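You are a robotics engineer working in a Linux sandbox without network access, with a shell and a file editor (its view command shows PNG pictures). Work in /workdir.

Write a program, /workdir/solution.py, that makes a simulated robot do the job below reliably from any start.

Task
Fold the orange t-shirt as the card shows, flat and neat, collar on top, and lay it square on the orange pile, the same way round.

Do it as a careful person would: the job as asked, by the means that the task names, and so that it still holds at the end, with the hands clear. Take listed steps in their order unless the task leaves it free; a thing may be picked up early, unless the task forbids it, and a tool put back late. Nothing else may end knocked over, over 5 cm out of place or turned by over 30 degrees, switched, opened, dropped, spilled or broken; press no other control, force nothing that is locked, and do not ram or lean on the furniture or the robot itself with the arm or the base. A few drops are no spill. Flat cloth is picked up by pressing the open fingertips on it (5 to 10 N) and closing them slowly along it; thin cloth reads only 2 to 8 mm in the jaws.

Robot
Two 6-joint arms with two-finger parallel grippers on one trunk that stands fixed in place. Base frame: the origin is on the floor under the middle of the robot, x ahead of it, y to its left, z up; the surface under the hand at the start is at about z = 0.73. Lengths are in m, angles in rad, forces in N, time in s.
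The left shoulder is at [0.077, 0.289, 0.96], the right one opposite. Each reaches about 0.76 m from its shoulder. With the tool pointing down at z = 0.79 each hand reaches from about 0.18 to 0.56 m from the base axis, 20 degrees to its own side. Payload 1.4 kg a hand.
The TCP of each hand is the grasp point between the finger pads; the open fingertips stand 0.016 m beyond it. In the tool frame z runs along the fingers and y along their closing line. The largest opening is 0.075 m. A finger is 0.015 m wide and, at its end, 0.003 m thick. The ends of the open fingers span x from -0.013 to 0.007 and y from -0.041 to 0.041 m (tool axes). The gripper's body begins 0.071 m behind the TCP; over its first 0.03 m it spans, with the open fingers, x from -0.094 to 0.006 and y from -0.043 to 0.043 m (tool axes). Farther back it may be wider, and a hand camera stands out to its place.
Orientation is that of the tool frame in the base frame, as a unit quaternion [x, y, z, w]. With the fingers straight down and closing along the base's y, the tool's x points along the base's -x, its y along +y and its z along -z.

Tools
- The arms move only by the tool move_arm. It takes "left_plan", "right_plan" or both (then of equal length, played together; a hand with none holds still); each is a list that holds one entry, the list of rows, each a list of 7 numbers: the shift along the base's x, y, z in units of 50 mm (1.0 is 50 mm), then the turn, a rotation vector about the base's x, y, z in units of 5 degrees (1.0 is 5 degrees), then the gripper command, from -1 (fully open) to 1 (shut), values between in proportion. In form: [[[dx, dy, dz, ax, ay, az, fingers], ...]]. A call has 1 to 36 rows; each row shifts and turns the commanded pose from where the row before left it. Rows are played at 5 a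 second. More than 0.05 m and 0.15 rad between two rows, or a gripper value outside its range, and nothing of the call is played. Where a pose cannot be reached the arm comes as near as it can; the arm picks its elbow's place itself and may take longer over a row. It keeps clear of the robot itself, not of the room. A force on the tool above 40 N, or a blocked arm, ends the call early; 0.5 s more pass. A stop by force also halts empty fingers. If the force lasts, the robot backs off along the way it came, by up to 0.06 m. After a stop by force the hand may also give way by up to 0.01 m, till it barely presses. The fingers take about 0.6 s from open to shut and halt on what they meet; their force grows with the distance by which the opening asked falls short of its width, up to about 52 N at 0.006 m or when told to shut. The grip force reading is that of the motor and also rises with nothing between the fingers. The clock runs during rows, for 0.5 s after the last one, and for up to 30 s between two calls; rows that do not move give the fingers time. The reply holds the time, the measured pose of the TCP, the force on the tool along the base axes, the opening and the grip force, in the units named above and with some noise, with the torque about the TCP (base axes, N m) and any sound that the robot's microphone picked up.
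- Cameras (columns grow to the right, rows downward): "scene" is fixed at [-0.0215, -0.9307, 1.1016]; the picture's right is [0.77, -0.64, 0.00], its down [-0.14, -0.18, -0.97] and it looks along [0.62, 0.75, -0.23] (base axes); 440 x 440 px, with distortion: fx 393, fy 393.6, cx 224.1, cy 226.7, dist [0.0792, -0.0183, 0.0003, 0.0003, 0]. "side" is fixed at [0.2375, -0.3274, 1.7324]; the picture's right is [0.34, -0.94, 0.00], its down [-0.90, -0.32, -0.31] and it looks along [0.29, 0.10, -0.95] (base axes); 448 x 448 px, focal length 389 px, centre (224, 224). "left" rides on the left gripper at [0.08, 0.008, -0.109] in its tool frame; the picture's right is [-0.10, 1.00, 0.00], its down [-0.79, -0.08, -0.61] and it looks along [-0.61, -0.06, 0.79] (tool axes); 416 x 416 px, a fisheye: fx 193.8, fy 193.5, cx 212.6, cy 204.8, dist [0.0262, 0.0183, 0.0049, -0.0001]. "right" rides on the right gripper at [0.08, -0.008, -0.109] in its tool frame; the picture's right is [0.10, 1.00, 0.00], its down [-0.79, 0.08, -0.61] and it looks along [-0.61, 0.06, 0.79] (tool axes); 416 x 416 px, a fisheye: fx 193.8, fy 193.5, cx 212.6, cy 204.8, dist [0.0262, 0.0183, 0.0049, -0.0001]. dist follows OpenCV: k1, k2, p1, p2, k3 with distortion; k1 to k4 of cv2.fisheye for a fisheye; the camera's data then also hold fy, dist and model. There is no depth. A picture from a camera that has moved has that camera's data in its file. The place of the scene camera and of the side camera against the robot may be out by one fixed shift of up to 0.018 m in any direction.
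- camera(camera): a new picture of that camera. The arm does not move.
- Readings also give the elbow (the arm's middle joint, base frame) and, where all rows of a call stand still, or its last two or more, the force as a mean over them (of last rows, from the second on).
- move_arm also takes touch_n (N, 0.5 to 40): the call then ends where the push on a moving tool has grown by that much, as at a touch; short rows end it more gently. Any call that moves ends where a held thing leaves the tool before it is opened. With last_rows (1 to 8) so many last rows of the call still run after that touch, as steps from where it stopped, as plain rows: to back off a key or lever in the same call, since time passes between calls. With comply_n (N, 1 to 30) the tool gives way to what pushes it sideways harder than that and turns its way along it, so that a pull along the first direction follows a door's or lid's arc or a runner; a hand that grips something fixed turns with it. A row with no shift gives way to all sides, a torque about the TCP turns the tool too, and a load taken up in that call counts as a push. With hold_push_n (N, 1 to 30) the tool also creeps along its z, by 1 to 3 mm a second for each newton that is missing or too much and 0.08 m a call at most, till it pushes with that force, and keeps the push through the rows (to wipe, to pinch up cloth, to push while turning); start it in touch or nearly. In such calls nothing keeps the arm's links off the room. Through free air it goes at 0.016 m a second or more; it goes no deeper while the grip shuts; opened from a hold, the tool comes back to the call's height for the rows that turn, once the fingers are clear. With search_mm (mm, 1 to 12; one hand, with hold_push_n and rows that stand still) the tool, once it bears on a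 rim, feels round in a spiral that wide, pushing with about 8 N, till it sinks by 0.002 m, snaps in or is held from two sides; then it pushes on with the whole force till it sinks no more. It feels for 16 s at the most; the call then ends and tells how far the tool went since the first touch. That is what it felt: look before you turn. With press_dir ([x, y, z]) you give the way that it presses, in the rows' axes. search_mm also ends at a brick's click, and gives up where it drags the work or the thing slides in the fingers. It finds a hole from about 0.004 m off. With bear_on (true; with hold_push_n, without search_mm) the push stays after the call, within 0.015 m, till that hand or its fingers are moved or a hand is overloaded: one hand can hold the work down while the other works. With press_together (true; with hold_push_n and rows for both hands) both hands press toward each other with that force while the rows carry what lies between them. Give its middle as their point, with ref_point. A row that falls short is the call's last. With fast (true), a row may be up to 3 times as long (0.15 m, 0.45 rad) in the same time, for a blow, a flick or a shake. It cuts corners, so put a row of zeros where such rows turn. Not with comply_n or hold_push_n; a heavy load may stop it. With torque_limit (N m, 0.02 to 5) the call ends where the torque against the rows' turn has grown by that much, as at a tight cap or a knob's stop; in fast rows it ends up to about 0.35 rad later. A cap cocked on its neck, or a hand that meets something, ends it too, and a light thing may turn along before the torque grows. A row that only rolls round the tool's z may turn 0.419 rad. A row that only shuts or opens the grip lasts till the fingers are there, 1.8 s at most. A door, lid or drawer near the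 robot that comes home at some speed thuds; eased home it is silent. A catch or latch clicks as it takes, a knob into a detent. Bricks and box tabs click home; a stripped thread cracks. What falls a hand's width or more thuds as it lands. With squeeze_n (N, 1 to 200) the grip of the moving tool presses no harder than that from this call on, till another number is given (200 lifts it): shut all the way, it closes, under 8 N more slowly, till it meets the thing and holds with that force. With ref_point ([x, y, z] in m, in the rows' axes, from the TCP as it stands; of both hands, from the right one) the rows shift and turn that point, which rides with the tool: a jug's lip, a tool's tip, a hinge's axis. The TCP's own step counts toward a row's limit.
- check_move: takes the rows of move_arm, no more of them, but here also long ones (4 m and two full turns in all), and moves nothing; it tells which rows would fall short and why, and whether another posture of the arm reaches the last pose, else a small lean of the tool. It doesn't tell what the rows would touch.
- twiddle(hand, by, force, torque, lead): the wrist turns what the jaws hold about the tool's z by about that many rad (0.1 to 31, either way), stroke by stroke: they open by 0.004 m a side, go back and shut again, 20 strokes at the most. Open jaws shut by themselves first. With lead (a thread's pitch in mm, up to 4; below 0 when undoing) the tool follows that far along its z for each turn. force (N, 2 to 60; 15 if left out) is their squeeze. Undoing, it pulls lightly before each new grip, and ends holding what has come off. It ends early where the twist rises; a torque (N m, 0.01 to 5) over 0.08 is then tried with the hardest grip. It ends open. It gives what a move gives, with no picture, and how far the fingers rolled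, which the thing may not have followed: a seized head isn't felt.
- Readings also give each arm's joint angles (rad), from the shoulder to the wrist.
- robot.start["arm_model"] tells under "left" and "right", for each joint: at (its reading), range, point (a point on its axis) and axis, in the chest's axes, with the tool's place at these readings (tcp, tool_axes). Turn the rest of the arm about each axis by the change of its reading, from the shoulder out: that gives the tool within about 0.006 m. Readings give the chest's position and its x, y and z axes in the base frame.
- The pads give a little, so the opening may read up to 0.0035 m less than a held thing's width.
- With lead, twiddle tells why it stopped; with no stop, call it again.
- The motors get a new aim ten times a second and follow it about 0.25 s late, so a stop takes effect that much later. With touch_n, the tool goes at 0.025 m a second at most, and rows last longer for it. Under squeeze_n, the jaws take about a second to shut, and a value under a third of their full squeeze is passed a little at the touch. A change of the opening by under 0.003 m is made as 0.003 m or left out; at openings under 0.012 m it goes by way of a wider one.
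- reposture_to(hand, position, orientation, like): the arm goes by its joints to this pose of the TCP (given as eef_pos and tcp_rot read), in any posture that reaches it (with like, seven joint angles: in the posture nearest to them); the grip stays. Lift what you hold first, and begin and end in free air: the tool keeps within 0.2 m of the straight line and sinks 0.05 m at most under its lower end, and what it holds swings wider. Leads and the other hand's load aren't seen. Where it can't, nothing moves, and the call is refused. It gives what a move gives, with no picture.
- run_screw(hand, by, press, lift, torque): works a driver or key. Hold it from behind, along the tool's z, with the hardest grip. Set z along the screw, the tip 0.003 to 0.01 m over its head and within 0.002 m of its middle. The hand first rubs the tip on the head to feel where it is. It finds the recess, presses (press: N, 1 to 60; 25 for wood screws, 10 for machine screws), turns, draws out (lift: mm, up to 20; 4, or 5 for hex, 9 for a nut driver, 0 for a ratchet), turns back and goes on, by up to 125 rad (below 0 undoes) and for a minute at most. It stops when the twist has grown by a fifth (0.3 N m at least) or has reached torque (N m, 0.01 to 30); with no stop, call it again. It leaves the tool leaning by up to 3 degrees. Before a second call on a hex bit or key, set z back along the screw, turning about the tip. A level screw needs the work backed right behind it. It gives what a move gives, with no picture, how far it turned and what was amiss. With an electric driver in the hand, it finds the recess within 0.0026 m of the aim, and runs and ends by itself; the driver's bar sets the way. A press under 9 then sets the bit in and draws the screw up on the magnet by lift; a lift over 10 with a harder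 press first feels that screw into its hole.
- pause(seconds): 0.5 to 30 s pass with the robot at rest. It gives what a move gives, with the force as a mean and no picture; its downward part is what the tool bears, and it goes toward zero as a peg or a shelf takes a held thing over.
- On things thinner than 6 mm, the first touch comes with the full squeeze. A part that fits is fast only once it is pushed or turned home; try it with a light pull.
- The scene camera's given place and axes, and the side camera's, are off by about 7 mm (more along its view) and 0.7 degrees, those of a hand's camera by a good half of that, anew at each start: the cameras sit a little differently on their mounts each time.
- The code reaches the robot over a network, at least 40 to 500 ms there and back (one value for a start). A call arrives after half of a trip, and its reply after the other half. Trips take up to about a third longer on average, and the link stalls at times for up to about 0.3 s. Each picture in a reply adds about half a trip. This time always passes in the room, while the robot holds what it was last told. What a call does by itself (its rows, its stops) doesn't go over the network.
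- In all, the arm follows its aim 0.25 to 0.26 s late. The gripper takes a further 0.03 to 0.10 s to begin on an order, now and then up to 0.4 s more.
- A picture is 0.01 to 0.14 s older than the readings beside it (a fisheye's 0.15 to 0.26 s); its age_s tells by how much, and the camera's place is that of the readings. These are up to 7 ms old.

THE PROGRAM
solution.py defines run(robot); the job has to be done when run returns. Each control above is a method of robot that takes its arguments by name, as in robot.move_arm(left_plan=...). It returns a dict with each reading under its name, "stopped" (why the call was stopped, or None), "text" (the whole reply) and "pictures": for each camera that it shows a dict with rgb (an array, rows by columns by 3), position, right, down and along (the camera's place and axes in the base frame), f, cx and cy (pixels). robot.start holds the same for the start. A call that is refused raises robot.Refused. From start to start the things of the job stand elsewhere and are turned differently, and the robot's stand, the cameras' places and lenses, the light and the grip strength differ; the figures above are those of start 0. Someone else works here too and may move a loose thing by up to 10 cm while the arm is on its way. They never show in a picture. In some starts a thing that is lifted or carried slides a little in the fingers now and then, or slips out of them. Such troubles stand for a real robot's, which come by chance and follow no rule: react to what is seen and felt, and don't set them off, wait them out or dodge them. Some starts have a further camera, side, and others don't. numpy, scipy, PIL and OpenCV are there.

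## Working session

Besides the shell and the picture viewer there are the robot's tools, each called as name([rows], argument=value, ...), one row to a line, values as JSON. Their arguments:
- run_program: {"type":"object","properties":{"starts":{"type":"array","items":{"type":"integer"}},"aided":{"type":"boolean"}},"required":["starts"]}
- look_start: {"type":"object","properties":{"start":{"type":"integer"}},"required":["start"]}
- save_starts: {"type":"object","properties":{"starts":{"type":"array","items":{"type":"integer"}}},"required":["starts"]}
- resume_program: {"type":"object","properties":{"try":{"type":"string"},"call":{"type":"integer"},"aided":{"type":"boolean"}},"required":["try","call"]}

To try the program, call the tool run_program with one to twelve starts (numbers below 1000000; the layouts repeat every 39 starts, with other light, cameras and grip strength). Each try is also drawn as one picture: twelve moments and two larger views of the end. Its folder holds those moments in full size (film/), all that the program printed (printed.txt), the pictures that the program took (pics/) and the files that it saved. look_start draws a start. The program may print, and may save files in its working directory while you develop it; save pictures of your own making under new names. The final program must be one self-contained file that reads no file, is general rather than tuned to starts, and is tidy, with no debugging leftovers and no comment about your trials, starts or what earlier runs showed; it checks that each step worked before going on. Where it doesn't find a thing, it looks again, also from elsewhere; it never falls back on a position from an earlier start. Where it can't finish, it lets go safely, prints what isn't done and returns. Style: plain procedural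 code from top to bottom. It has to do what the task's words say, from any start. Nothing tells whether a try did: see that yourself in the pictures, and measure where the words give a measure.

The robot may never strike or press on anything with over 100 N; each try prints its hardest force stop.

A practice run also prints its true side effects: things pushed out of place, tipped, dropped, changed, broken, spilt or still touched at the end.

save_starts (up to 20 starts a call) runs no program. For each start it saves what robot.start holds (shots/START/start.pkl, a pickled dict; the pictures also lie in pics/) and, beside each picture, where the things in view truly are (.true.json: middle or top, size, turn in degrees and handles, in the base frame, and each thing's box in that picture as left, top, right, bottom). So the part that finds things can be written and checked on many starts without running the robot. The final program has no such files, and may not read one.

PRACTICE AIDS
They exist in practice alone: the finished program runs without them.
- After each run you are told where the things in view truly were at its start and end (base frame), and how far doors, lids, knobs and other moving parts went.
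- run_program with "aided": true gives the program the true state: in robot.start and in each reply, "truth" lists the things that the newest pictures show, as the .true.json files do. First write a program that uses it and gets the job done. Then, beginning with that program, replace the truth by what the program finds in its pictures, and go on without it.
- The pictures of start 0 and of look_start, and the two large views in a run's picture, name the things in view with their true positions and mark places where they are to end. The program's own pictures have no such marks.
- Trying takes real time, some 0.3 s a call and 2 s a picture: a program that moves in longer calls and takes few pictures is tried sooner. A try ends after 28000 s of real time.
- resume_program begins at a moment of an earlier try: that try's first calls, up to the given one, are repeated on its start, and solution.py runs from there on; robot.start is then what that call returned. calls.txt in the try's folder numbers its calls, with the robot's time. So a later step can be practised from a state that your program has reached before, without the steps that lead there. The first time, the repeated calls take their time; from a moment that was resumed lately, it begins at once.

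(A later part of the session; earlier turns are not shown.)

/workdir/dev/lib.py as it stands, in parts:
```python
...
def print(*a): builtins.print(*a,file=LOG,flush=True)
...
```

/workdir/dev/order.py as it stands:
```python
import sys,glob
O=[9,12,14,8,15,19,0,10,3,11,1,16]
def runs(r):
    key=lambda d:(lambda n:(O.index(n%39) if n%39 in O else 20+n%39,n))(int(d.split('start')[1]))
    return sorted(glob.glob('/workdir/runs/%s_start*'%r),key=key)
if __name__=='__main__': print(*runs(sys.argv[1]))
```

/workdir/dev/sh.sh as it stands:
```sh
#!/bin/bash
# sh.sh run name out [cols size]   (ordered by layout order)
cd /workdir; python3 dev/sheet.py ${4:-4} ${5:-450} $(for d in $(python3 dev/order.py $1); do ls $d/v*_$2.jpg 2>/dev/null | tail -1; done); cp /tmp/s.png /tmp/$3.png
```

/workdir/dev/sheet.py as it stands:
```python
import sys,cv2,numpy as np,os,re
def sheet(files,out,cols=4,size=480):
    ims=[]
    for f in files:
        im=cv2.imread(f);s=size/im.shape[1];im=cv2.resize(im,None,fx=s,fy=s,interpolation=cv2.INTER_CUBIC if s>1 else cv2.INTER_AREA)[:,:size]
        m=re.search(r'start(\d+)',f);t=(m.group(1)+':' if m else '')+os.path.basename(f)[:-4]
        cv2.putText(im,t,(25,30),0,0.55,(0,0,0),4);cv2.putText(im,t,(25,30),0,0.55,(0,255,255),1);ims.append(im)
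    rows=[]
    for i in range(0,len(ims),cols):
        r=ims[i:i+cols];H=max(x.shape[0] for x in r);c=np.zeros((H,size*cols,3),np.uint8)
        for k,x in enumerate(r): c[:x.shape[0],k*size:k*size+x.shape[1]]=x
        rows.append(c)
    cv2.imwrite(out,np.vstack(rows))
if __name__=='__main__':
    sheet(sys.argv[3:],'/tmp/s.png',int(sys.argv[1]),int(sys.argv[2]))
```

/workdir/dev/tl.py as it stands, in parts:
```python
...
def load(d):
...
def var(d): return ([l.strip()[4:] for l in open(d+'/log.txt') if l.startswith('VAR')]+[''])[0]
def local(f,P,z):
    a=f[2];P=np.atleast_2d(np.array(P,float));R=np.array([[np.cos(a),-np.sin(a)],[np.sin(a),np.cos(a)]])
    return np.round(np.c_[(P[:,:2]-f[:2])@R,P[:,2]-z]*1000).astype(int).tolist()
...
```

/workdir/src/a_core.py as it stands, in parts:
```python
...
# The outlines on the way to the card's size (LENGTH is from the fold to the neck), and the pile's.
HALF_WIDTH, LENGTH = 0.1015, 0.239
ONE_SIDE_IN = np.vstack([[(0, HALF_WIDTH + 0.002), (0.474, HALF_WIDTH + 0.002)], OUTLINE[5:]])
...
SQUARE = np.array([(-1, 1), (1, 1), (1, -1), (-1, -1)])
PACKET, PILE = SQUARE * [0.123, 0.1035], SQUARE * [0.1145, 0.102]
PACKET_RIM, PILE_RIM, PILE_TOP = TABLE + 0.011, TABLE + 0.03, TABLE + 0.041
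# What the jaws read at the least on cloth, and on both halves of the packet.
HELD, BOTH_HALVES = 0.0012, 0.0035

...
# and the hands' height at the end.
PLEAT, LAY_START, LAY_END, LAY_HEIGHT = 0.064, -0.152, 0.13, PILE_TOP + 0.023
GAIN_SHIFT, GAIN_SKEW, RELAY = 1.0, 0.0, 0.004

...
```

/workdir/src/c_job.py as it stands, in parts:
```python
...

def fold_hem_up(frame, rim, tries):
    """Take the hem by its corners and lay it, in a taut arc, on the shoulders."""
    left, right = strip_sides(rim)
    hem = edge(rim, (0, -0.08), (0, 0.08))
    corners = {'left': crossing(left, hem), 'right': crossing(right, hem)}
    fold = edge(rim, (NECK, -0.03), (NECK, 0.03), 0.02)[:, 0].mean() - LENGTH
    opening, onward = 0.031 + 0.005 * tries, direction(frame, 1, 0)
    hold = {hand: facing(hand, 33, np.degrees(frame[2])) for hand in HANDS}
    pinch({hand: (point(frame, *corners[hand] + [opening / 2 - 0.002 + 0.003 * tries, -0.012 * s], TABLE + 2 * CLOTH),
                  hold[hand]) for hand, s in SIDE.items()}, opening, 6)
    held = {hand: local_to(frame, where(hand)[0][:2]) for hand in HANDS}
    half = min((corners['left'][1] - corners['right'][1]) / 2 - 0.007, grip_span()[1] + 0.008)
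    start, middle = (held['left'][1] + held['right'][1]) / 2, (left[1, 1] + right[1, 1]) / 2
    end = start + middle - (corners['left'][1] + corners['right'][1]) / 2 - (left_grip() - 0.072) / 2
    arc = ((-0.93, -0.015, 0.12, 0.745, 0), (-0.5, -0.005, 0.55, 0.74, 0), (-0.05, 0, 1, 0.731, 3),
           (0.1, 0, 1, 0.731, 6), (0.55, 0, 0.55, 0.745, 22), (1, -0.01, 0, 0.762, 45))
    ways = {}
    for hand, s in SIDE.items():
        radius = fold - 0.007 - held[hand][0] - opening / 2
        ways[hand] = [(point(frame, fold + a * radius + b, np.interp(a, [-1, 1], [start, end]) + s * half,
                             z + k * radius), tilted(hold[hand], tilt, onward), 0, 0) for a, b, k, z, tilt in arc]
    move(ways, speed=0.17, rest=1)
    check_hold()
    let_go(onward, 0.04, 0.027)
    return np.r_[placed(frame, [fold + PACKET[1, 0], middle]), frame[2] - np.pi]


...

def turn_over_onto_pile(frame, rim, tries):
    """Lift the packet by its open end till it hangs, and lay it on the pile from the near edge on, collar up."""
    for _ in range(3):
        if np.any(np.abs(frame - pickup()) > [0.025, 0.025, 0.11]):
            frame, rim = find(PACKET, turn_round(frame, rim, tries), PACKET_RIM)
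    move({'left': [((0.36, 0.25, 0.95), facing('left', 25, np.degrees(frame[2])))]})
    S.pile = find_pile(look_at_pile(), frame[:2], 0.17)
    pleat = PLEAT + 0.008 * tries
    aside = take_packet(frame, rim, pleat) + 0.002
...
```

View /tmp/out.png

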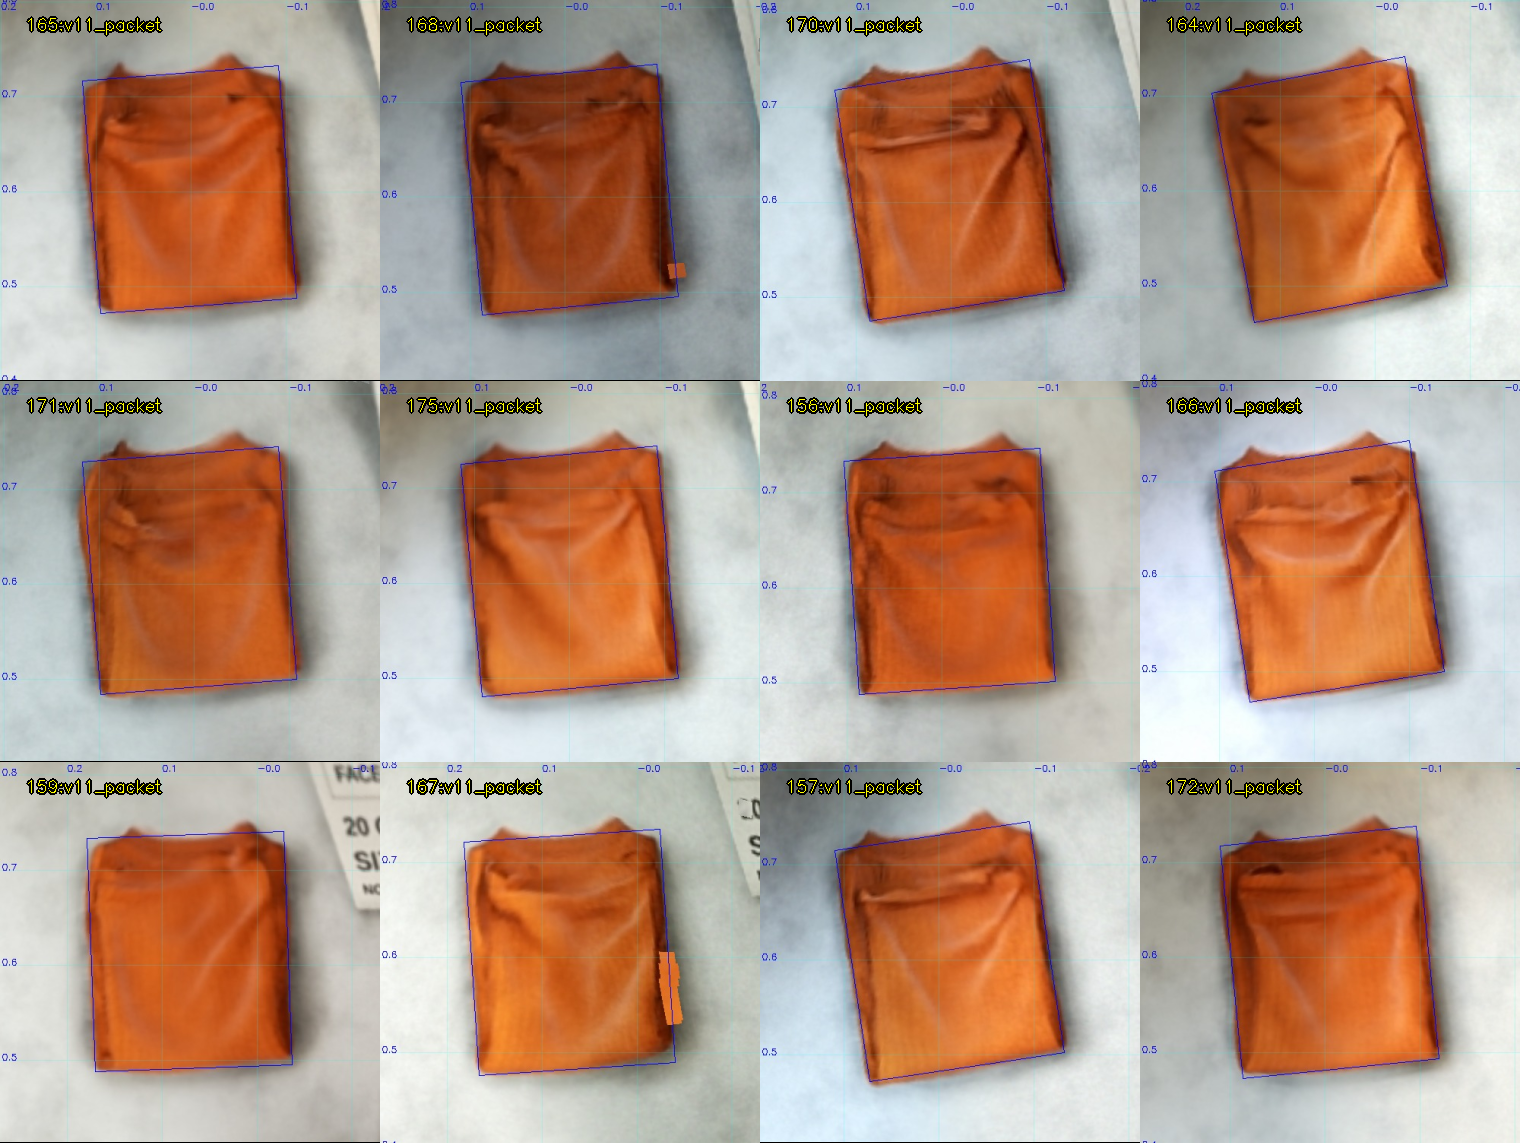

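```bash
cd /workdir; grep -h "truth" runs/024_start167/log.txt | tail -1; grep -h "truth" runs/024_start167/log.txt | sed -n 5p; python3 dev/tl.py 024 strip | cut -c1-200; grep -h "^PINCH fold_hem\|^HOLD fold_hem" runs/024_start*/log.txt | paste - -; bash dev/sh.sh 024 strip out 6 300
```

```text
   truth {'centre': [0.441, -0.32, 0.782], 'corners': [[0.354, -0.44, 0.78], [0.573, -0.387, 0.782], [0.535, -0.204, 0.791], [0.326, -0.239, 0.779]], 'top_z': 0.8, 'own_corners': [[0.541, -0.254, 0.781], [0.537, -0.32, 0.781], [0.454, -0.257, 0.785], [0.484, -0.366, 0.784]], 'lies_open': 0.27, 'neck': [0.563, -0.296, 0.772], 'snap': 'end2'}
   truth {'centre': [0.499, 0.065, 0.737], 'corners': [[0.247, -0.049, 0.738], [0.717, -0.013, 0.732], [0.707, 0.174, 0.734], [0.239, 0.138, 0.737]], 'top_z': 0.751, 'own_corners': [[0.246, 0.009, 0.748], [0.247, 0.063, 0.745], [0.632, 0.012, 0.736], [0.618, 0.136, 0.745]], 'lies_open': 0.51, 'neck': [0.719, 0.08, 0.732], 'snap': 'strip'}
165 shift 1 skew 0 pleat 0.061
    strip corn [[6,-102],[464,-109],[477,93],[17,91]] own [[9,-54,17],[19,17,10],[399,-58,6],[392,41,17]] neck [484,-3,2] top 0.756
168 shift 0 skew 0.8 pleat 0.061
    strip corn [[7,-92],[472,-100],[480,94],[11,90]] own [[10,-34,20],[15,19,15],[396,-57,6],[391,58,14]] neck [486,0,2] top 0.758
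170 shift 0.5 skew 0.4 pleat 0.061
    strip corn [[5,-97],[470,-99],[477,90],[10,94]] own [[11,-39,15],[10,24,9],[394,-60,6],[392,38,18]] neck [484,-2,2] top 0.754
164 shift 1 skew 0 pleat 0.067
    strip corn [[4,-91],[468,-97],[473,106],[8,94]] own [[17,-30,18],[13,22,10],[389,-52,5],[388,50,14]] neck [483,6,2] top 0.757
171 shift 0 skew 0.8 pleat 0.067
    strip corn [[6,-101],[470,-106],[472,85],[13,100]] own [[11,-38,18],[13,33,8],[395,-63,6],[399,43,15]] neck [484,-6,2] top 0.761
175 shift 0.5 skew 0.4 pleat 0.067
    strip corn [[8,-96],[474,-94],[473,105],[9,94]] own [[11,-42,16],[12,22,18],[398,-54,7],[383,50,24]] neck [484,6,2] top 0.756
156 shift 1 skew 0 pleat 0.061
    strip corn [[1,-93],[470,-93],[478,92],[8,88]] own [[5,-40,13],[12,13,13],[397,-61,6],[384,64,9]] neck [481,-1,2] top 0.752
166 shift 0 skew 0.8 pleat 0.061
    strip corn [[3,-105],[468,-107],[479,87],[12,93]] own [[5,-52,14],[14,20,13],[401,-53,6],[387,46,26]] neck [483,-4,2] top 0.757
159 shift 0.5 skew 0.4 pleat 0.061
    strip corn [[5,-106],[476,-102],[480,83],[11,82]] own [[8,-48,15],[17,7,10],[395,-69,5],[391,49,15]] neck [485,-13,2] top 0.755
167 shift 1 skew 0 pleat 0.067
    strip corn [[4,-91],[475,-91],[479,96],[10,96]] own [[7,-34,18],[12,20,15],[392,-60,6],[388,65,15]] neck [484,2,2] top 0.751
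157 shift 0 skew 0.8 pleat 0.067
    strip corn [[7,-103],[469,-99],[474,95],[4,77]] own [[9,-49,20],[11,-2,17],[397,-59,6],[387,43,24]] neck [481,3,2] top 0.757
172 shift 0.5 skew 0.4 pleat 0.067
    strip corn [[7,-87],[473,-94],[474,105],[8,110]] own [[16,-19,10],[19,46,16],[390,-51,6],[393,59,21]] neck [484,7,2] top 0.758
PINCH fold_hem_up ['0.0026', '0.0026']	HOLD fold_hem_up ['0.0026', '0.0026']
PINCH fold_hem_up ['0.0023', '0.0030']	HOLD fold_hem_up ['0.0020', '0.0026']
PINCH fold_hem_up ['0.0027', '0.0027']	HOLD fold_hem_up ['0.0023', '0.0027']
PINCH fold_hem_up ['0.0021', '0.0039']	HOLD fold_hem_up ['0.0021', '0.0036']
PINCH fold_hem_up ['0.0023', '0.0028']	HOLD fold_hem_up ['0.0021', '0.0025']
PINCH fold_hem_up ['0.0021', '0.0025']	HOLD fold_hem_up ['0.0021', '0.0023']
PINCH fold_hem_up ['0.0025', '0.0028']	HOLD fold_hem_up ['0.0024', '0.0027']
PINCH fold_hem_up ['0.0022', '0.0026']	HOLD fold_hem_up ['0.0022', '0.0026']
PINCH fold_hem_up ['0.0026', '0.0033']	HOLD fold_hem_up ['0.0026', '0.0033']
PINCH fold_hem_up ['0.0027', '0.0034']	HOLD fold_hem_up ['0.0025', '0.0033']
PINCH fold_hem_up ['0.0024', '0.0032']	HOLD fold_hem_up ['0.0024', '0.0032']
PINCH fold_hem_up ['0.0032', '0.0028']	HOLD fold_hem_up ['0.0030', '0.0026']
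```

View /tmp/out.png

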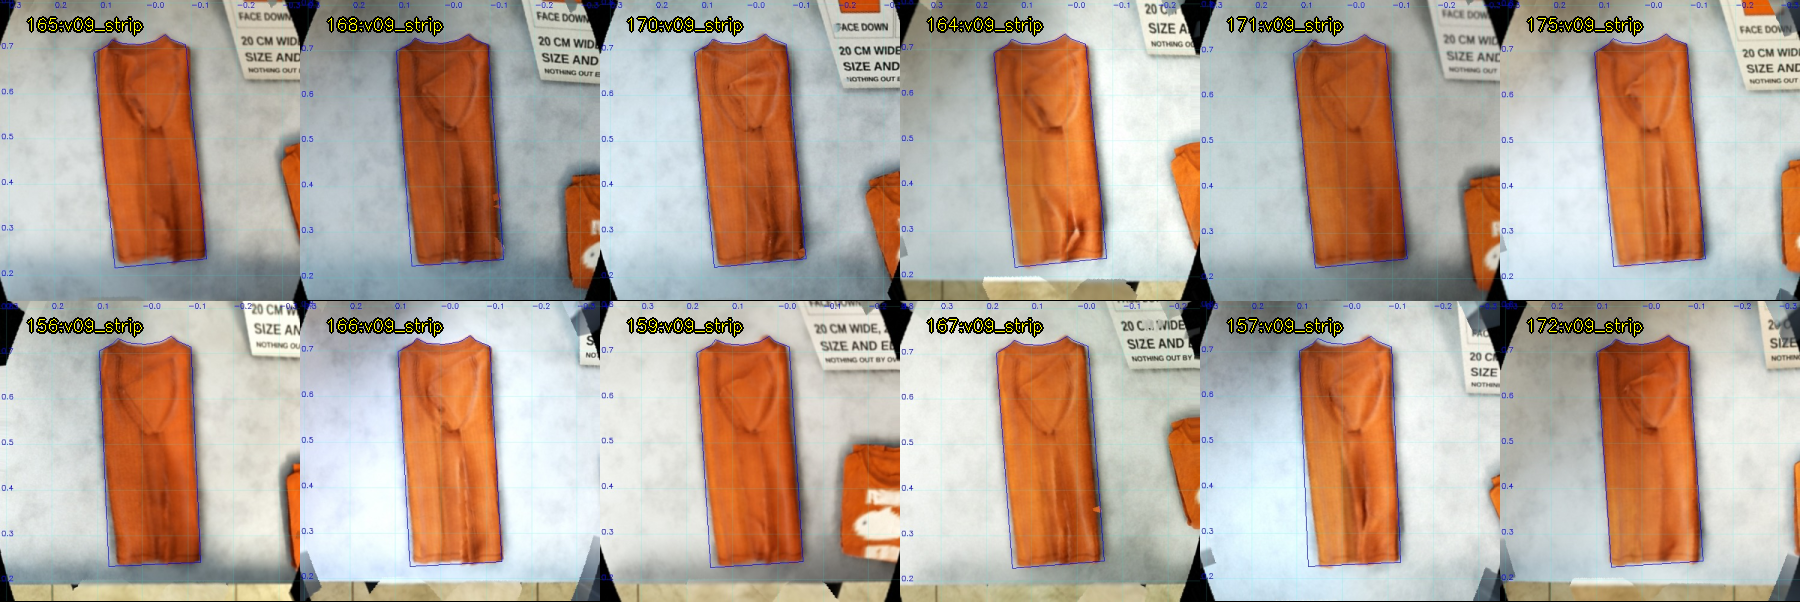

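```bash
cd /workdir; cat > dev/hem.py <<'E'
import sys;sys.path.insert(0,'/workdir/dev')
from tl import *
for run in sys.argv[1].split(','):
    R=[]
    for d in order.runs(run):
        T=load(d);t=T.get(sys.argv[2] if len(sys.argv)>2 else 'packet')
        if not t or t['frame'] is None: continue
        f=lambda P:np.array(local(t['frame'],P,0.73));nk=f(t['neck'])[0];o=f(t['own_corners']);C=f(t['corners'])
        fold=np.sort(C[:,0])[-2:].mean()
        R.append([fold-nk[0],o[0,0]-nk[0],o[1,0]-nk[0],o[0,2],o[1,2],t['top_z']*1000-730])
        if len(sys.argv)>3: print(d[-3:],np.round(R[-1]),var(d))
    R=np.array(R);print(run,'length, hem short (R hand, L hand), z, z, top: mean',R.mean(0).round(),'sd',R.std(0).round(),'max',R.max(0))
E
python3 dev/hem.py 014,015,022,023,024; for r in 014_start0 022_start78 023_start117; do grep -A3 "arc = ((-0.93" runs/$r/solution.py | head -2; grep "let_go(onward, 0.04\|LENGTH = " runs/$r/solution.py; done
```

```text
    arc = ((-0.93, -0.015, 0.12, 0.745, 0), (-0.5, -0.005, 0.55, 0.74, 0), (-0.05, 0, 1, 0.731, 3),
           (0.1, 0, 1, 0.731, 6), (0.55, 0, 0.55, 0.745, 22), (1, -0.01, 0, 0.768, 45))
HALF_WIDTH, LENGTH = 0.1015, 0.241
    let_go(onward, 0.04, 0.027)
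    arc = ((-0.93, -0.015, 0.12, 0.745, 0), (-0.5, -0.005, 0.55, 0.74, 0), (-0.05, 0, 1, 0.731, 3),
           (0.1, 0, 1, 0.731, 6), (0.55, 0, 0.55, 0.745, 22), (1, -0.01, 0, HEM_END, 45))
HALF_WIDTH, LENGTH = 0.1015, 0.241
    let_go(onward, 0.04, 0.027)
  File "/workdir/dev/hem.py", line 6, in <module>
    T=load(d);t=T.get(sys.argv[2] if len(sys.argv)>2 else 'packet')
  File "/workdir/dev/tl.py", line 9, in load
    if l.startswith('   truth'): t=ast.literal_eval(l.split('truth',1)[1].strip());t['frame']=fr;T[t['snap']]=t
                                                                                                   ~^^^^^^^^
KeyError: 'snap'
```

```bash
cd /workdir; python3 dev/hem.py 022,023,024 packet all; grep -n "HEM_END" runs/023_start117/solution.py | head
```

```text
t87 [-10. -39. -40.  13.  11.  42.] flip 0 drift 0 open 0.058 pat 0
t90 [-10. -37. -40.  12.  19.  44.] flip 1 drift 0 open 0.066 pat 0
t92 [-16. -45. -59.   8.  18.  43.] flip 2 drift 0 open 0.058 pat 4
t86 [-12. -39. -30.  11.  14.  46.] flip 0 drift 0.8 open 0.066 pat 4
t93 [ -6. -50. -60.  11.  23.  46.] flip 1 drift 0.8 open 0.058 pat 0
t97 [-21. -39. -61.  33.  32.  52.] flip 2 drift 0.8 open 0.066 pat 0
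t78 [ -8. -44. -35.  15.  13.  40.] flip 0 drift 0 open 0.058 pat 4
t88 [ -8. -50. -40.  10.  13.  42.] flip 1 drift 0 open 0.066 pat 4
t81 [-12. -38. -42.  16.  37.  45.] flip 2 drift 0 open 0.058 pat 0
t89 [-13. -43. -40.  16.  13.  43.] flip 0 drift 0.8 open 0.066 pat 0
t79 [-10. -54. -69.  11.   9.  38.] flip 1 drift 0.8 open 0.058 pat 4
t94 [-13. -42. -36.  17.  17.  41.] flip 2 drift 0.8 open 0.066 pat 4
022 length, hem short (R hand, L hand), z, z, top: mean [-12. -43. -46.  14.  18.  44.] sd [ 4.  5. 12.  6.  8.  3.] max [ -6.5 -37.  -30.   33.   37.   52. ]
126 [250.  45.  44.  13.  22.  39.] pleat 0.06 hem 0.768 len 0.241
129 [246.  35.  44.   9.  12.  43.] pleat 0.066 hem 0.768 len 0.241
131 [248.  48.  69.  10.  31.  39.] pleat 0.06 hem 0.757 len 0.241
125 [248.  49.  44.  13.  11.  36.] pleat 0.066 hem 0.757 len 0.241
132 [244.  32.  45.  12.  12.  40.] pleat 0.06 hem 0.768 len 0.237
136 [244.  33.  42.  12.  20.  37.] pleat 0.066 hem 0.768 len 0.237
117 [246.  36.  54.  17.  18.  37.] pleat 0.06 hem 0.757 len 0.237
127 [237.  36.  25.   7.  16.  40.] pleat 0.066 hem 0.757 len 0.237
120 [244.  30.  50.  15.  22.  43.] pleat 0.06 hem 0.768 len 0.241
128 [249.  50.  56.  14.  12.  43.] pleat 0.066 hem 0.768 len 0.241
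118 [246.  43.  45.  13.  18.  38.] pleat 0.06 hem 0.757 len 0.241
133 [246.  46.  57.  14.  17.  41.] pleat 0.066 hem 0.757 len 0.241
023 length, hem short (R hand, L hand), z, z, top: mean [246.  40.  48.  12.  18.  40.] sd [ 3.  7. 10.  3.  6.  2.] max [249.5  50.   69.   17.   31.   43. ]
165 [242.  33.  53.  14.  24.  36.] shift 1 skew 0 pleat 0.061
168 [248.  36.  52.   8.  13.  41.] shift 0 skew 0.8 pleat 0.061
170 [252.  47.  57.  20.  20.  41.] shift 0.5 skew 0.4 pleat 0.061
164 [246.  45.  55.   9.  12.  40.] shift 1 skew 0 pleat 0.067
171 [248.  53.  55.  15.  22.  42.] shift 0 skew 0.8 pleat 0.067
175 [250.  58.  79.  12.   9.  39.] shift 0.5 skew 0.4 pleat 0.067
156 [248.  48.  49.  17.  20.  39.] shift 1 skew 0 pleat 0.061
166 [248.  40.  68.  16.  14.  42.] shift 0 skew 0.8 pleat 0.061
159 [240.  24.  34.   9.   8.  40.] shift 0.5 skew 0.4 pleat 0.061
167 [235.  31.  38.   8.  12.  42.] shift 1 skew 0 pleat 0.067
157 [250.  52.  66.  18.   9.  37.] shift 0 skew 0.8 pleat 0.067
172 [243.  42.  55.  18.  24.  35.] shift 0.5 skew 0.4 pleat 0.067
024 length, hem short (R hand, L hand), z, z, top: mean [246.  42.  55.  14.  16.  40.] sd [ 5. 10. 12.  4.  6.  2.] max [252.5  58.   79.   20.   24.   42. ]
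47:HEM_END = 0.768
836:           (0.1, 0, 1, 0.731, 6), (0.55, 0, 0.55, 0.745, 22), (1, -0.01, 0, HEM_END, 45))
1133:HEM_END=[0.768,0.757][(_i//2)%2]
1135:note('VAR pleat',PLEAT,'hem',HEM_END,'len',LENGTH)
```

```bash
cd /workdir; for s in 165 168 170 164 171 175 156 166 159 167 157 172; do echo == $s; grep -h "SEE strip" runs/024_start$s/log.txt | sed 's/.*found//'; grep -h -B1 "^PINCH fold_hem" runs/024_start$s/log.txt | head -1 | cut -c1-150; grep -h -B1 -A1 "^HOLD fold_hem" runs/024_start$s/log.txt | grep -v HOLD| cut -c1-250; done
```

```text
== 165
 [ 0.2266 -0.0324  0.096 ]
  t=158.3 w=856 l [0.251  0.0568 0.7549] err[ 1 -1  1] F[-1  0 -2] w0.0023 g50 r [ 0.2588 -0.1146  0.7538] err[2 1 0] F[-1  0 -3] w0.0028 g49 
  t=163.1 w=916 l [0.63   0.1004 0.7555] err[-9 -1 -7] F[-1  0  3] w0.0021 g49 r [ 0.6573 -0.0838  0.7561] err[-8  1 -6] F[-2  0  2] w0.0025 g50 
  t=166.0 w=950 l [0.6823 0.1061 0.8357] err[2 1 0] F[-1  0 -2] w0.0400 g0 r [ 0.7091 -0.0808  0.8319] err[ 3  0 -4] F[-1  0 -2] w0.0403 g0 
== 168
 [ 0.2326 -0.0301  0.0723]
  t=154.2 w=823 l [0.2554 0.0472 0.7533] err[2 0 1] F[-1  0 -3] w0.0022 g47 r [ 0.2602 -0.106   0.7545] err[0 1 1] F[ 0 -1 -2] w0.0026 g51 
  t=159.1 w=891 l [0.6455 0.0872 0.7515] err[ -9  -1 -11] F[-1  0  3] w0.0022 g47 r [ 0.6646 -0.0767  0.7571] err[-8  3 -5] F[-1 -1  2] w0.0026 g50 
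  t=162.1 w=930 l [0.7002 0.093  0.8342] err[ 5  1 -2] F[-1  0 -2] w0.0400 g0 r [ 0.7162 -0.0783  0.8324] err[ 2 -2 -4] F[-1  0 -2] w0.0396 g0 
== 170
 [ 0.232  -0.0292  0.092 ]
  t=157.5 w=856 l [0.2484 0.0483 0.7554] err[-1  1  0] F[ 0  0 -2] w0.0026 g50 r [ 0.2691 -0.1061  0.7569] err[2 4 3] F[-1 -1 -2] w0.0033 g50 
  t=162.2 w=909 l [0.6441 0.0995 0.7543] err[-9  2 -8] F[-1 -1  2] w0.0026 g50 r [ 0.6574 -0.0717  0.7587] err[-5  2 -3] F[0 0 2] w0.0033 g49 
  t=165.2 w=940 l [0.6953 0.1038 0.8333] err[ 2  3 -3] F[-2  0 -2] w0.0396 g0 r [ 0.7083 -0.0711  0.8348] err[ 5 -1 -1] F[-2  0 -1] w0.0400 g0 
== 164
 [0.2309 0.0138 0.0978]
  t=132.9 w=806 l [0.2467 0.0989 0.7527] err[0 0 1] F[-2 -1 -3] w0.0021 g55 r [ 0.2675 -0.0633  0.7555] err[2 2 1] F[-1  0 -2] w0.0039 g55 
  t=137.4 w=872 l [0.6413 0.148  0.7544] err[-8  1 -8] F[0 0 2] w0.0021 g55 r [ 0.6531 -0.0322  0.7576] err[-9  0 -4] F[-2  0  2] w0.0036 g55 
  t=139.9 w=901 l [0.6924 0.1519 0.8332] err[ 2  1 -3] F[-2  0 -2] w0.0402 g0 r [ 0.7068 -0.0268  0.8304] err[ 4  1 -6] F[-1  0 -1] w0.0396 g0 
== 171
 [ 0.2344 -0.0323  0.1026]
  t=160.6 w=843 l [0.2592 0.0522 0.7568] err[ 3 -2  2] F[-1 -1 -3] w0.0027 g49 r [ 0.2725 -0.1159  0.7582] err[4 1 4] F[ 0  1 -2] w0.0034 g52 
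  t=165.5 w=911 l [0.6363 0.1014 0.7583] err[-4  0 -4] F[ 0 -1  2] w0.0025 g48 r [ 0.6568 -0.08    0.7585] err[-7  2 -4] F[0 1 2] w0.0033 g52 
  t=168.5 w=946 l [0.685  0.1075 0.8349] err[ 3  2 -1] F[-1  0 -1] w0.0404 g0 r [ 0.7052 -0.0834  0.8331] err[ 1 -5 -3] F[-1  1 -2] w0.0401 g0 
== 175
 [ 0.2348 -0.034   0.0888]
  t=123.8 w=805 l [0.2599 0.0453 0.754 ] err[ 2  1 -1] F[ 0  0 -2] w0.0032 g54 r [ 0.2696 -0.111   0.756 ] err[2 3 1] F[-1  0 -3] w0.0028 g54 
  t=128.3 w=878 l [0.6368 0.0912 0.758 ] err[-8 -2 -4] F[0 0 2] w0.0030 g54 r [ 0.6582 -0.077   0.7585] err[-7  2 -4] F[-1  0  2] w0.0026 g54 
  t=130.7 w=904 l [0.6896 0.0983 0.8345] err[ 3  2 -2] F[-1  1 -2] w0.0400 g0 r [ 0.7093 -0.0794  0.8309] err[ 4 -4 -5] F[-1  1 -1] w0.0396 g0 
== 156
 [ 0.2371 -0.0265  0.0448]
  t=155.7 w=889 l [0.2624 0.049  0.7513] err[ 0 -1 -1] F[-1 -1 -4] w0.0026 g52 r [ 0.2655 -0.109   0.7543] err[-1  0  0] F[ 0  0 -2] w0.0026 g52 
  t=160.4 w=956 l [0.6499 0.0822 0.7564] err[-5  0 -6] F[ 0 -1  2] w0.0026 g52 r [ 0.6611 -0.0891  0.7584] err[-6  2 -4] F[-1  0  2] w0.0026 g52 
  t=163.1 w=990 l [0.6992 0.0822 0.8314] err[ 3 -2 -5] F[-1  0 -1] w0.0395 g0 r [ 0.7101 -0.0903  0.8331] err[ 2 -1 -3] F[-2  0 -1] w0.0403 g0 
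== 166
 [ 0.2319 -0.0337  0.0561]
  t=140.4 w=752 l [0.2578 0.0416 0.7536] err[ 2 -2  1] F[-1  0 -3] w0.0021 g52 r [ 0.2552 -0.1184  0.7533] err[-1  1  1] F[-1 -1 -2] w0.0025 g52 
  t=145.2 w=813 l [0.6424 0.073  0.7537] err[-9  0 -8] F[0 0 2] w0.0021 g52 r [ 0.6652 -0.1033  0.7567] err[-8 -1 -5] F[-2  0  3] w0.0023 g52 
  t=148.0 w=849 l [0.696  0.0779 0.8336] err[ 3  3 -3] F[-2  0 -1] w0.0401 g0 r [ 0.7162 -0.1019  0.8323] err[ 2 -2 -4] F[-2  0 -2] w0.0399 g0 
== 159
 [0.2325 0.0459 0.0636]
  t=145.6 w=825 l [0.2553 0.1224 0.7529] err[0 0 0] F[-1 -1 -3] w0.0027 g42 r [ 0.257  -0.0386  0.7519] err[2 1 0] F[ 1  0 -2] w0.0027 g50 
  t=150.3 w=886 l [0.6486 0.1648 0.7567] err[-6 -1 -5] F[0 0 2] w0.0023 g41 r [ 0.6658 -0.0077  0.7554] err[-9  2 -7] F[-3 -1  3] w0.0027 g50 
  t=152.9 w=915 l [0.6983 0.17   0.8348] err[ 2  1 -1] F[-1  0 -1] w0.0403 g0 r [ 0.718  -0.0098  0.8291] err[ 2 -3 -7] F[-1  0 -2] w0.0407 g0 
== 167
 [0.2363 0.0419 0.0753]
  t=148.8 w=890 l [0.2495 0.1207 0.7509] err[0 0 0] F[ 0  0 -3] w0.0025 g49 r [ 0.2645 -0.0339  0.7525] err[ 1  0 -1] F[-1  0 -2] w0.0028 g54 
  t=153.4 w=950 l [0.656  0.164  0.7525] err[ -9  -2 -10] F[-2  0  2] w0.0024 g48 r [ 0.6642 -0.0029  0.7524] err[-10   1 -10] F[-6 -2  3] w0.0027 g54 
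  t=156.4 w=979 l [0.7074 0.1702 0.8315] err[ 2  1 -5] F[-1  0 -2] w0.0396 g0 r [ 0.7172 -0.0012  0.83  ] err[ 2 -1 -6] F[ 8  5 -2] w0.0400 g0 
== 157
 [ 0.232  -0.0266  0.0431]
  t=128.9 w=809 l [0.2518 0.0376 0.7554] err[-1  1  1] F[-1 -1 -2] w0.0023 g53 r [ 0.2622 -0.1087  0.7555] err[2 0 1] F[ 0  1 -3] w0.0030 g54 
  t=133.5 w=875 l [0.6471 0.0785 0.7565] err[-9  2 -5] F[-1  0  2] w0.0020 g53 r [ 0.6537 -0.0861  0.7576] err[-6  0 -4] F[-1  0  2] w0.0026 g53 
  t=135.9 w=898 l [0.6981 0.0802 0.8335] err[ 0  2 -3] F[-1  0 -2] w0.0399 g0 r [ 0.7036 -0.0861  0.8331] err[ 3 -2 -3] F[-1  0 -1] w0.0399 g0 
== 172
 [ 0.2342 -0.0335  0.0674]
  t=137.1 w=788 l [0.2546 0.0539 0.7489] err[ 3  0 -1] F[ 1  1 -3] w0.0024 g61 r [ 0.2641 -0.1151  0.7526] err[1 0 0] F[ 0  0 -2] w0.0032 g60 
  t=141.7 w=858 l [0.6507 0.0851 0.7536] err[-8 -3 -8] F[0 0 2] w0.0024 g60 r [ 0.6644 -0.0925  0.7586] err[-9  3 -3] F[-1  1  2] w0.0032 g60 
  t=144.4 w=891 l [0.7034 0.092  0.8328] err[ 4  1 -3] F[-1  0 -2] w0.0397 g0 r [ 0.7165 -0.0967  0.8337] err[ 3 -4 -2] F[-2  0 -2] w0.0405 g0 
```

```bash
cd /workdir; cat dev/ends.py | head -40; python3 dev/ends.py 024 end2 165 168 164 159 167 157 172
```

```text
"""ends.py RUN set starts... : stereo of a saved set"""
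import sys;sys.path.insert(0,'/workdir/dev')
from stereo import *
from multiprocessing import Pool
def one(a):
    run,name,n=a;d=f'/workdir/runs/{run}_start{n}'
    try:
        m,n=load(d);t=truths.pile(n)[0];fr=np.r_[t['centre'][:2],np.radians(t['yaw']+90)]
        V=[m.make_view(c,p) for c,p in pickle.load(open(d+f'/set_{name}.pkl','rb'))]
        return draw(*heights(m,V,fr),0.771,f'{n} {name}',SIZE)
    except FileNotFoundError: return [np.zeros((int(SIZE*16/15),SIZE,3),np.uint8)]*2
SIZE=300
if __name__=='__main__':
    names=sys.argv[2].split(',');st=sys.argv[3:]
    R=Pool(2).map(one,[(sys.argv[1],k,n) for k in names for n in st])
    rows=[]
    for i in range(len(names)):
        r=R[i*len(st):(i+1)*len(st)];rows+=[np.hstack([x[0] for x in r]),np.hstack([x[1] for x in r])]
    cv2.imwrite('/tmp/a.png',np.vstack(rows))
```

View /tmp/a.png

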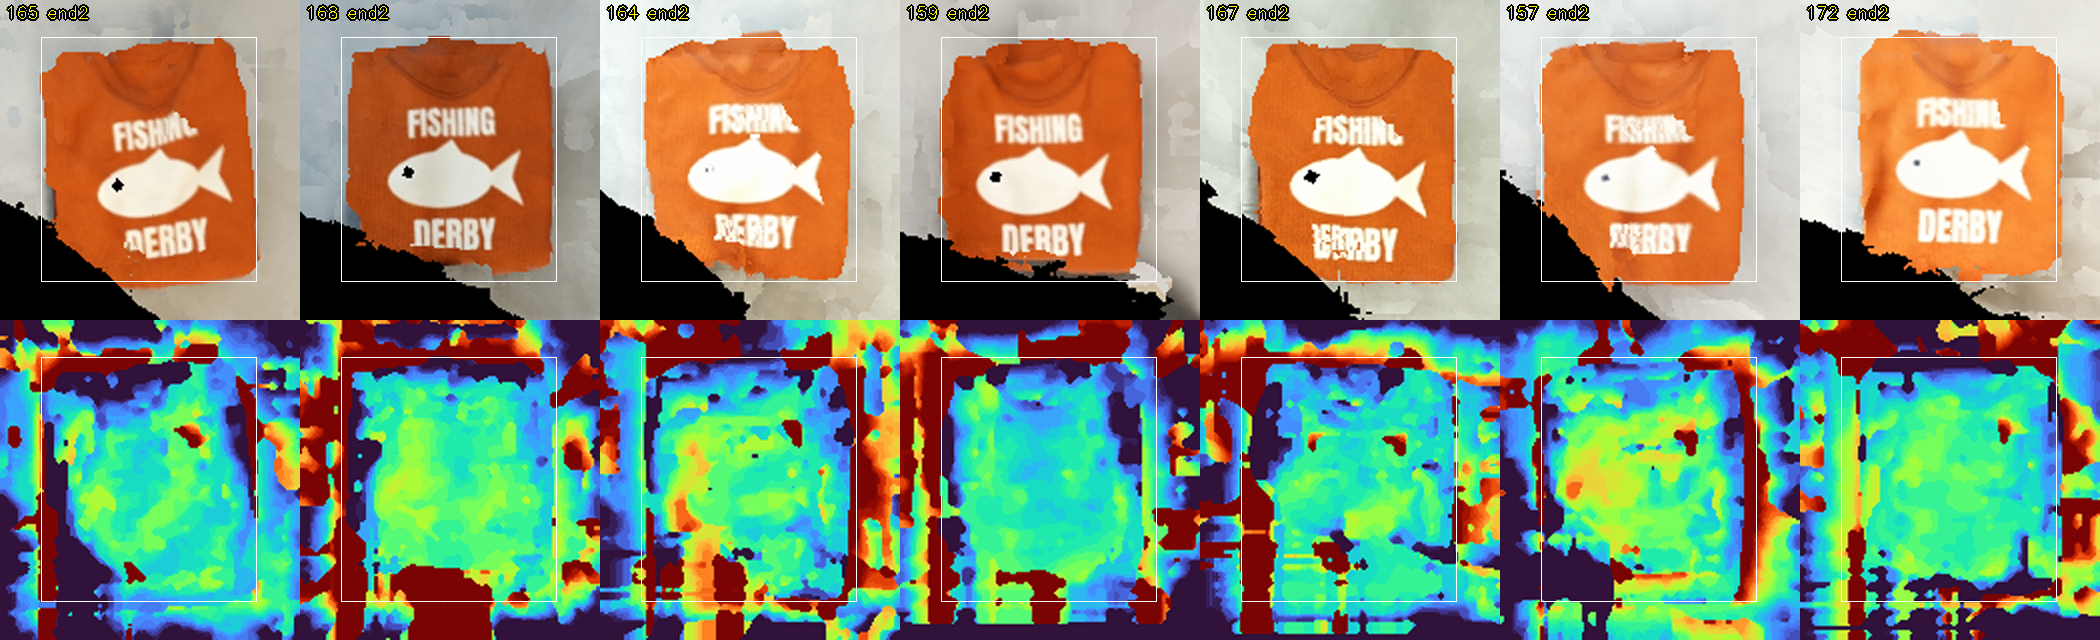

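```bash
cd /workdir; bash dev/sh.sh 024 round out 4 380
```

```text
(no output)
```

View /tmp/out.png

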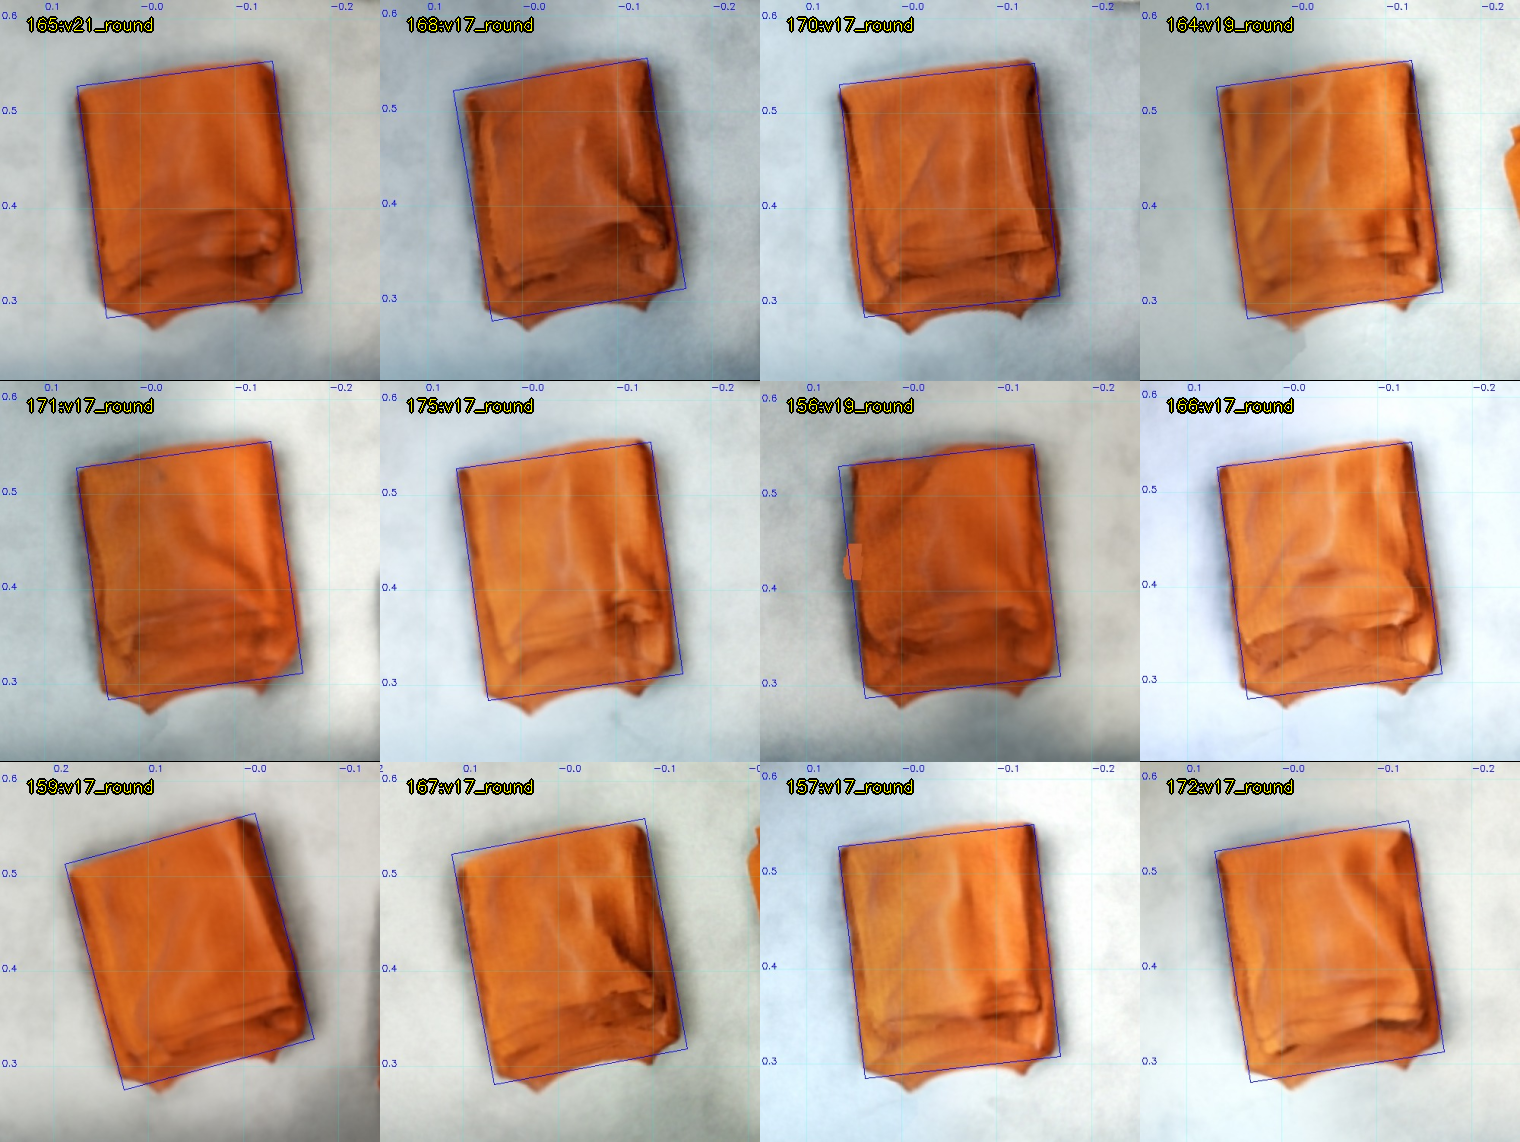

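```bash
cd /workdir; cp -r src src_024; python3 - <<'E'
import re
a=open('src/a_core.py').read()
a=a.replace("HALF_WIDTH, LENGTH = 0.1015, 0.239","HALF_WIDTH, LENGTH = 0.1015, 0.233")
a=a.replace("PACKET, PILE = SQUARE * [0.123, 0.1035]","PACKET, PILE = SQUARE * [0.12, 0.1035]")
a=a.replace("= 0.064, -0.152, 0.13, PILE_TOP + 0.023","= 0.064, -0.155, 0.122, PILE_TOP + 0.023")
a=a.replace("GAIN_SHIFT, GAIN_SKEW, RELAY = 1.0, 0.0, 0.004","HEM_END, HEM_SWEEP = 0.768, 0.027")
a=a.replace("HELD, BOTH_HALVES = 0.0012, 0.0035","HELD, BOTH_HALVES = 0.0012, 0.005")
open('src/a_core.py','w').write(a)
c=open('src/c_job.py').read() if 'def fold_hem_up' in open('src/c_job.py').read() else None
print('hem in c_job',c is not None, [f for f in ('a_core','b_hands','c_job') if 'def turn_over_onto_pile' in open('src/%s.py'%f).read()])
E
wc -l src/*; grep -n "def " src/c_job.py
```

```text
hem in c_job True ['c_job']
  523 src/a_core.py
  206 src/b_hands.py
  313 src/c_job.py
 1042 total
6:def turn_sideways(frame, rim, tries):
14:def turn_face_down(frame, rim, tries):
23:    def carry(*ways):
38:def fold_second_side(frame, rim, tries):
71:def strip_sides(rim):
79:def turn_collar_away(frame, rim, tries):
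89:def far_hold(tip):
96:def left_reaches(u, v, z, spare=0.003):
101:def left_grip():
106:def fold_hem_up(frame, rim, tries):
133:def pickup():
139:def turn_round(frame, rim, tries):
152:def packet_hold(hand, heading, lean=40):
157:def take_packet(frame, rim, pleat):
172:def look_at_pile():
176:def fold_offset():
184:def turn_over_onto_pile(frame, rim, tries):
201:    def carried(at, u, z, lean=40):
205:    def on_way(s, t):
215:    def laid(t, higher=0.0, further=0.0):
240:def stroke_collar(lanes, height):
249:def pat_flat(u):
258:def overhang():
265:def do(step, outline, guess, z):
276:def give_up():
288:def run(robot):
```

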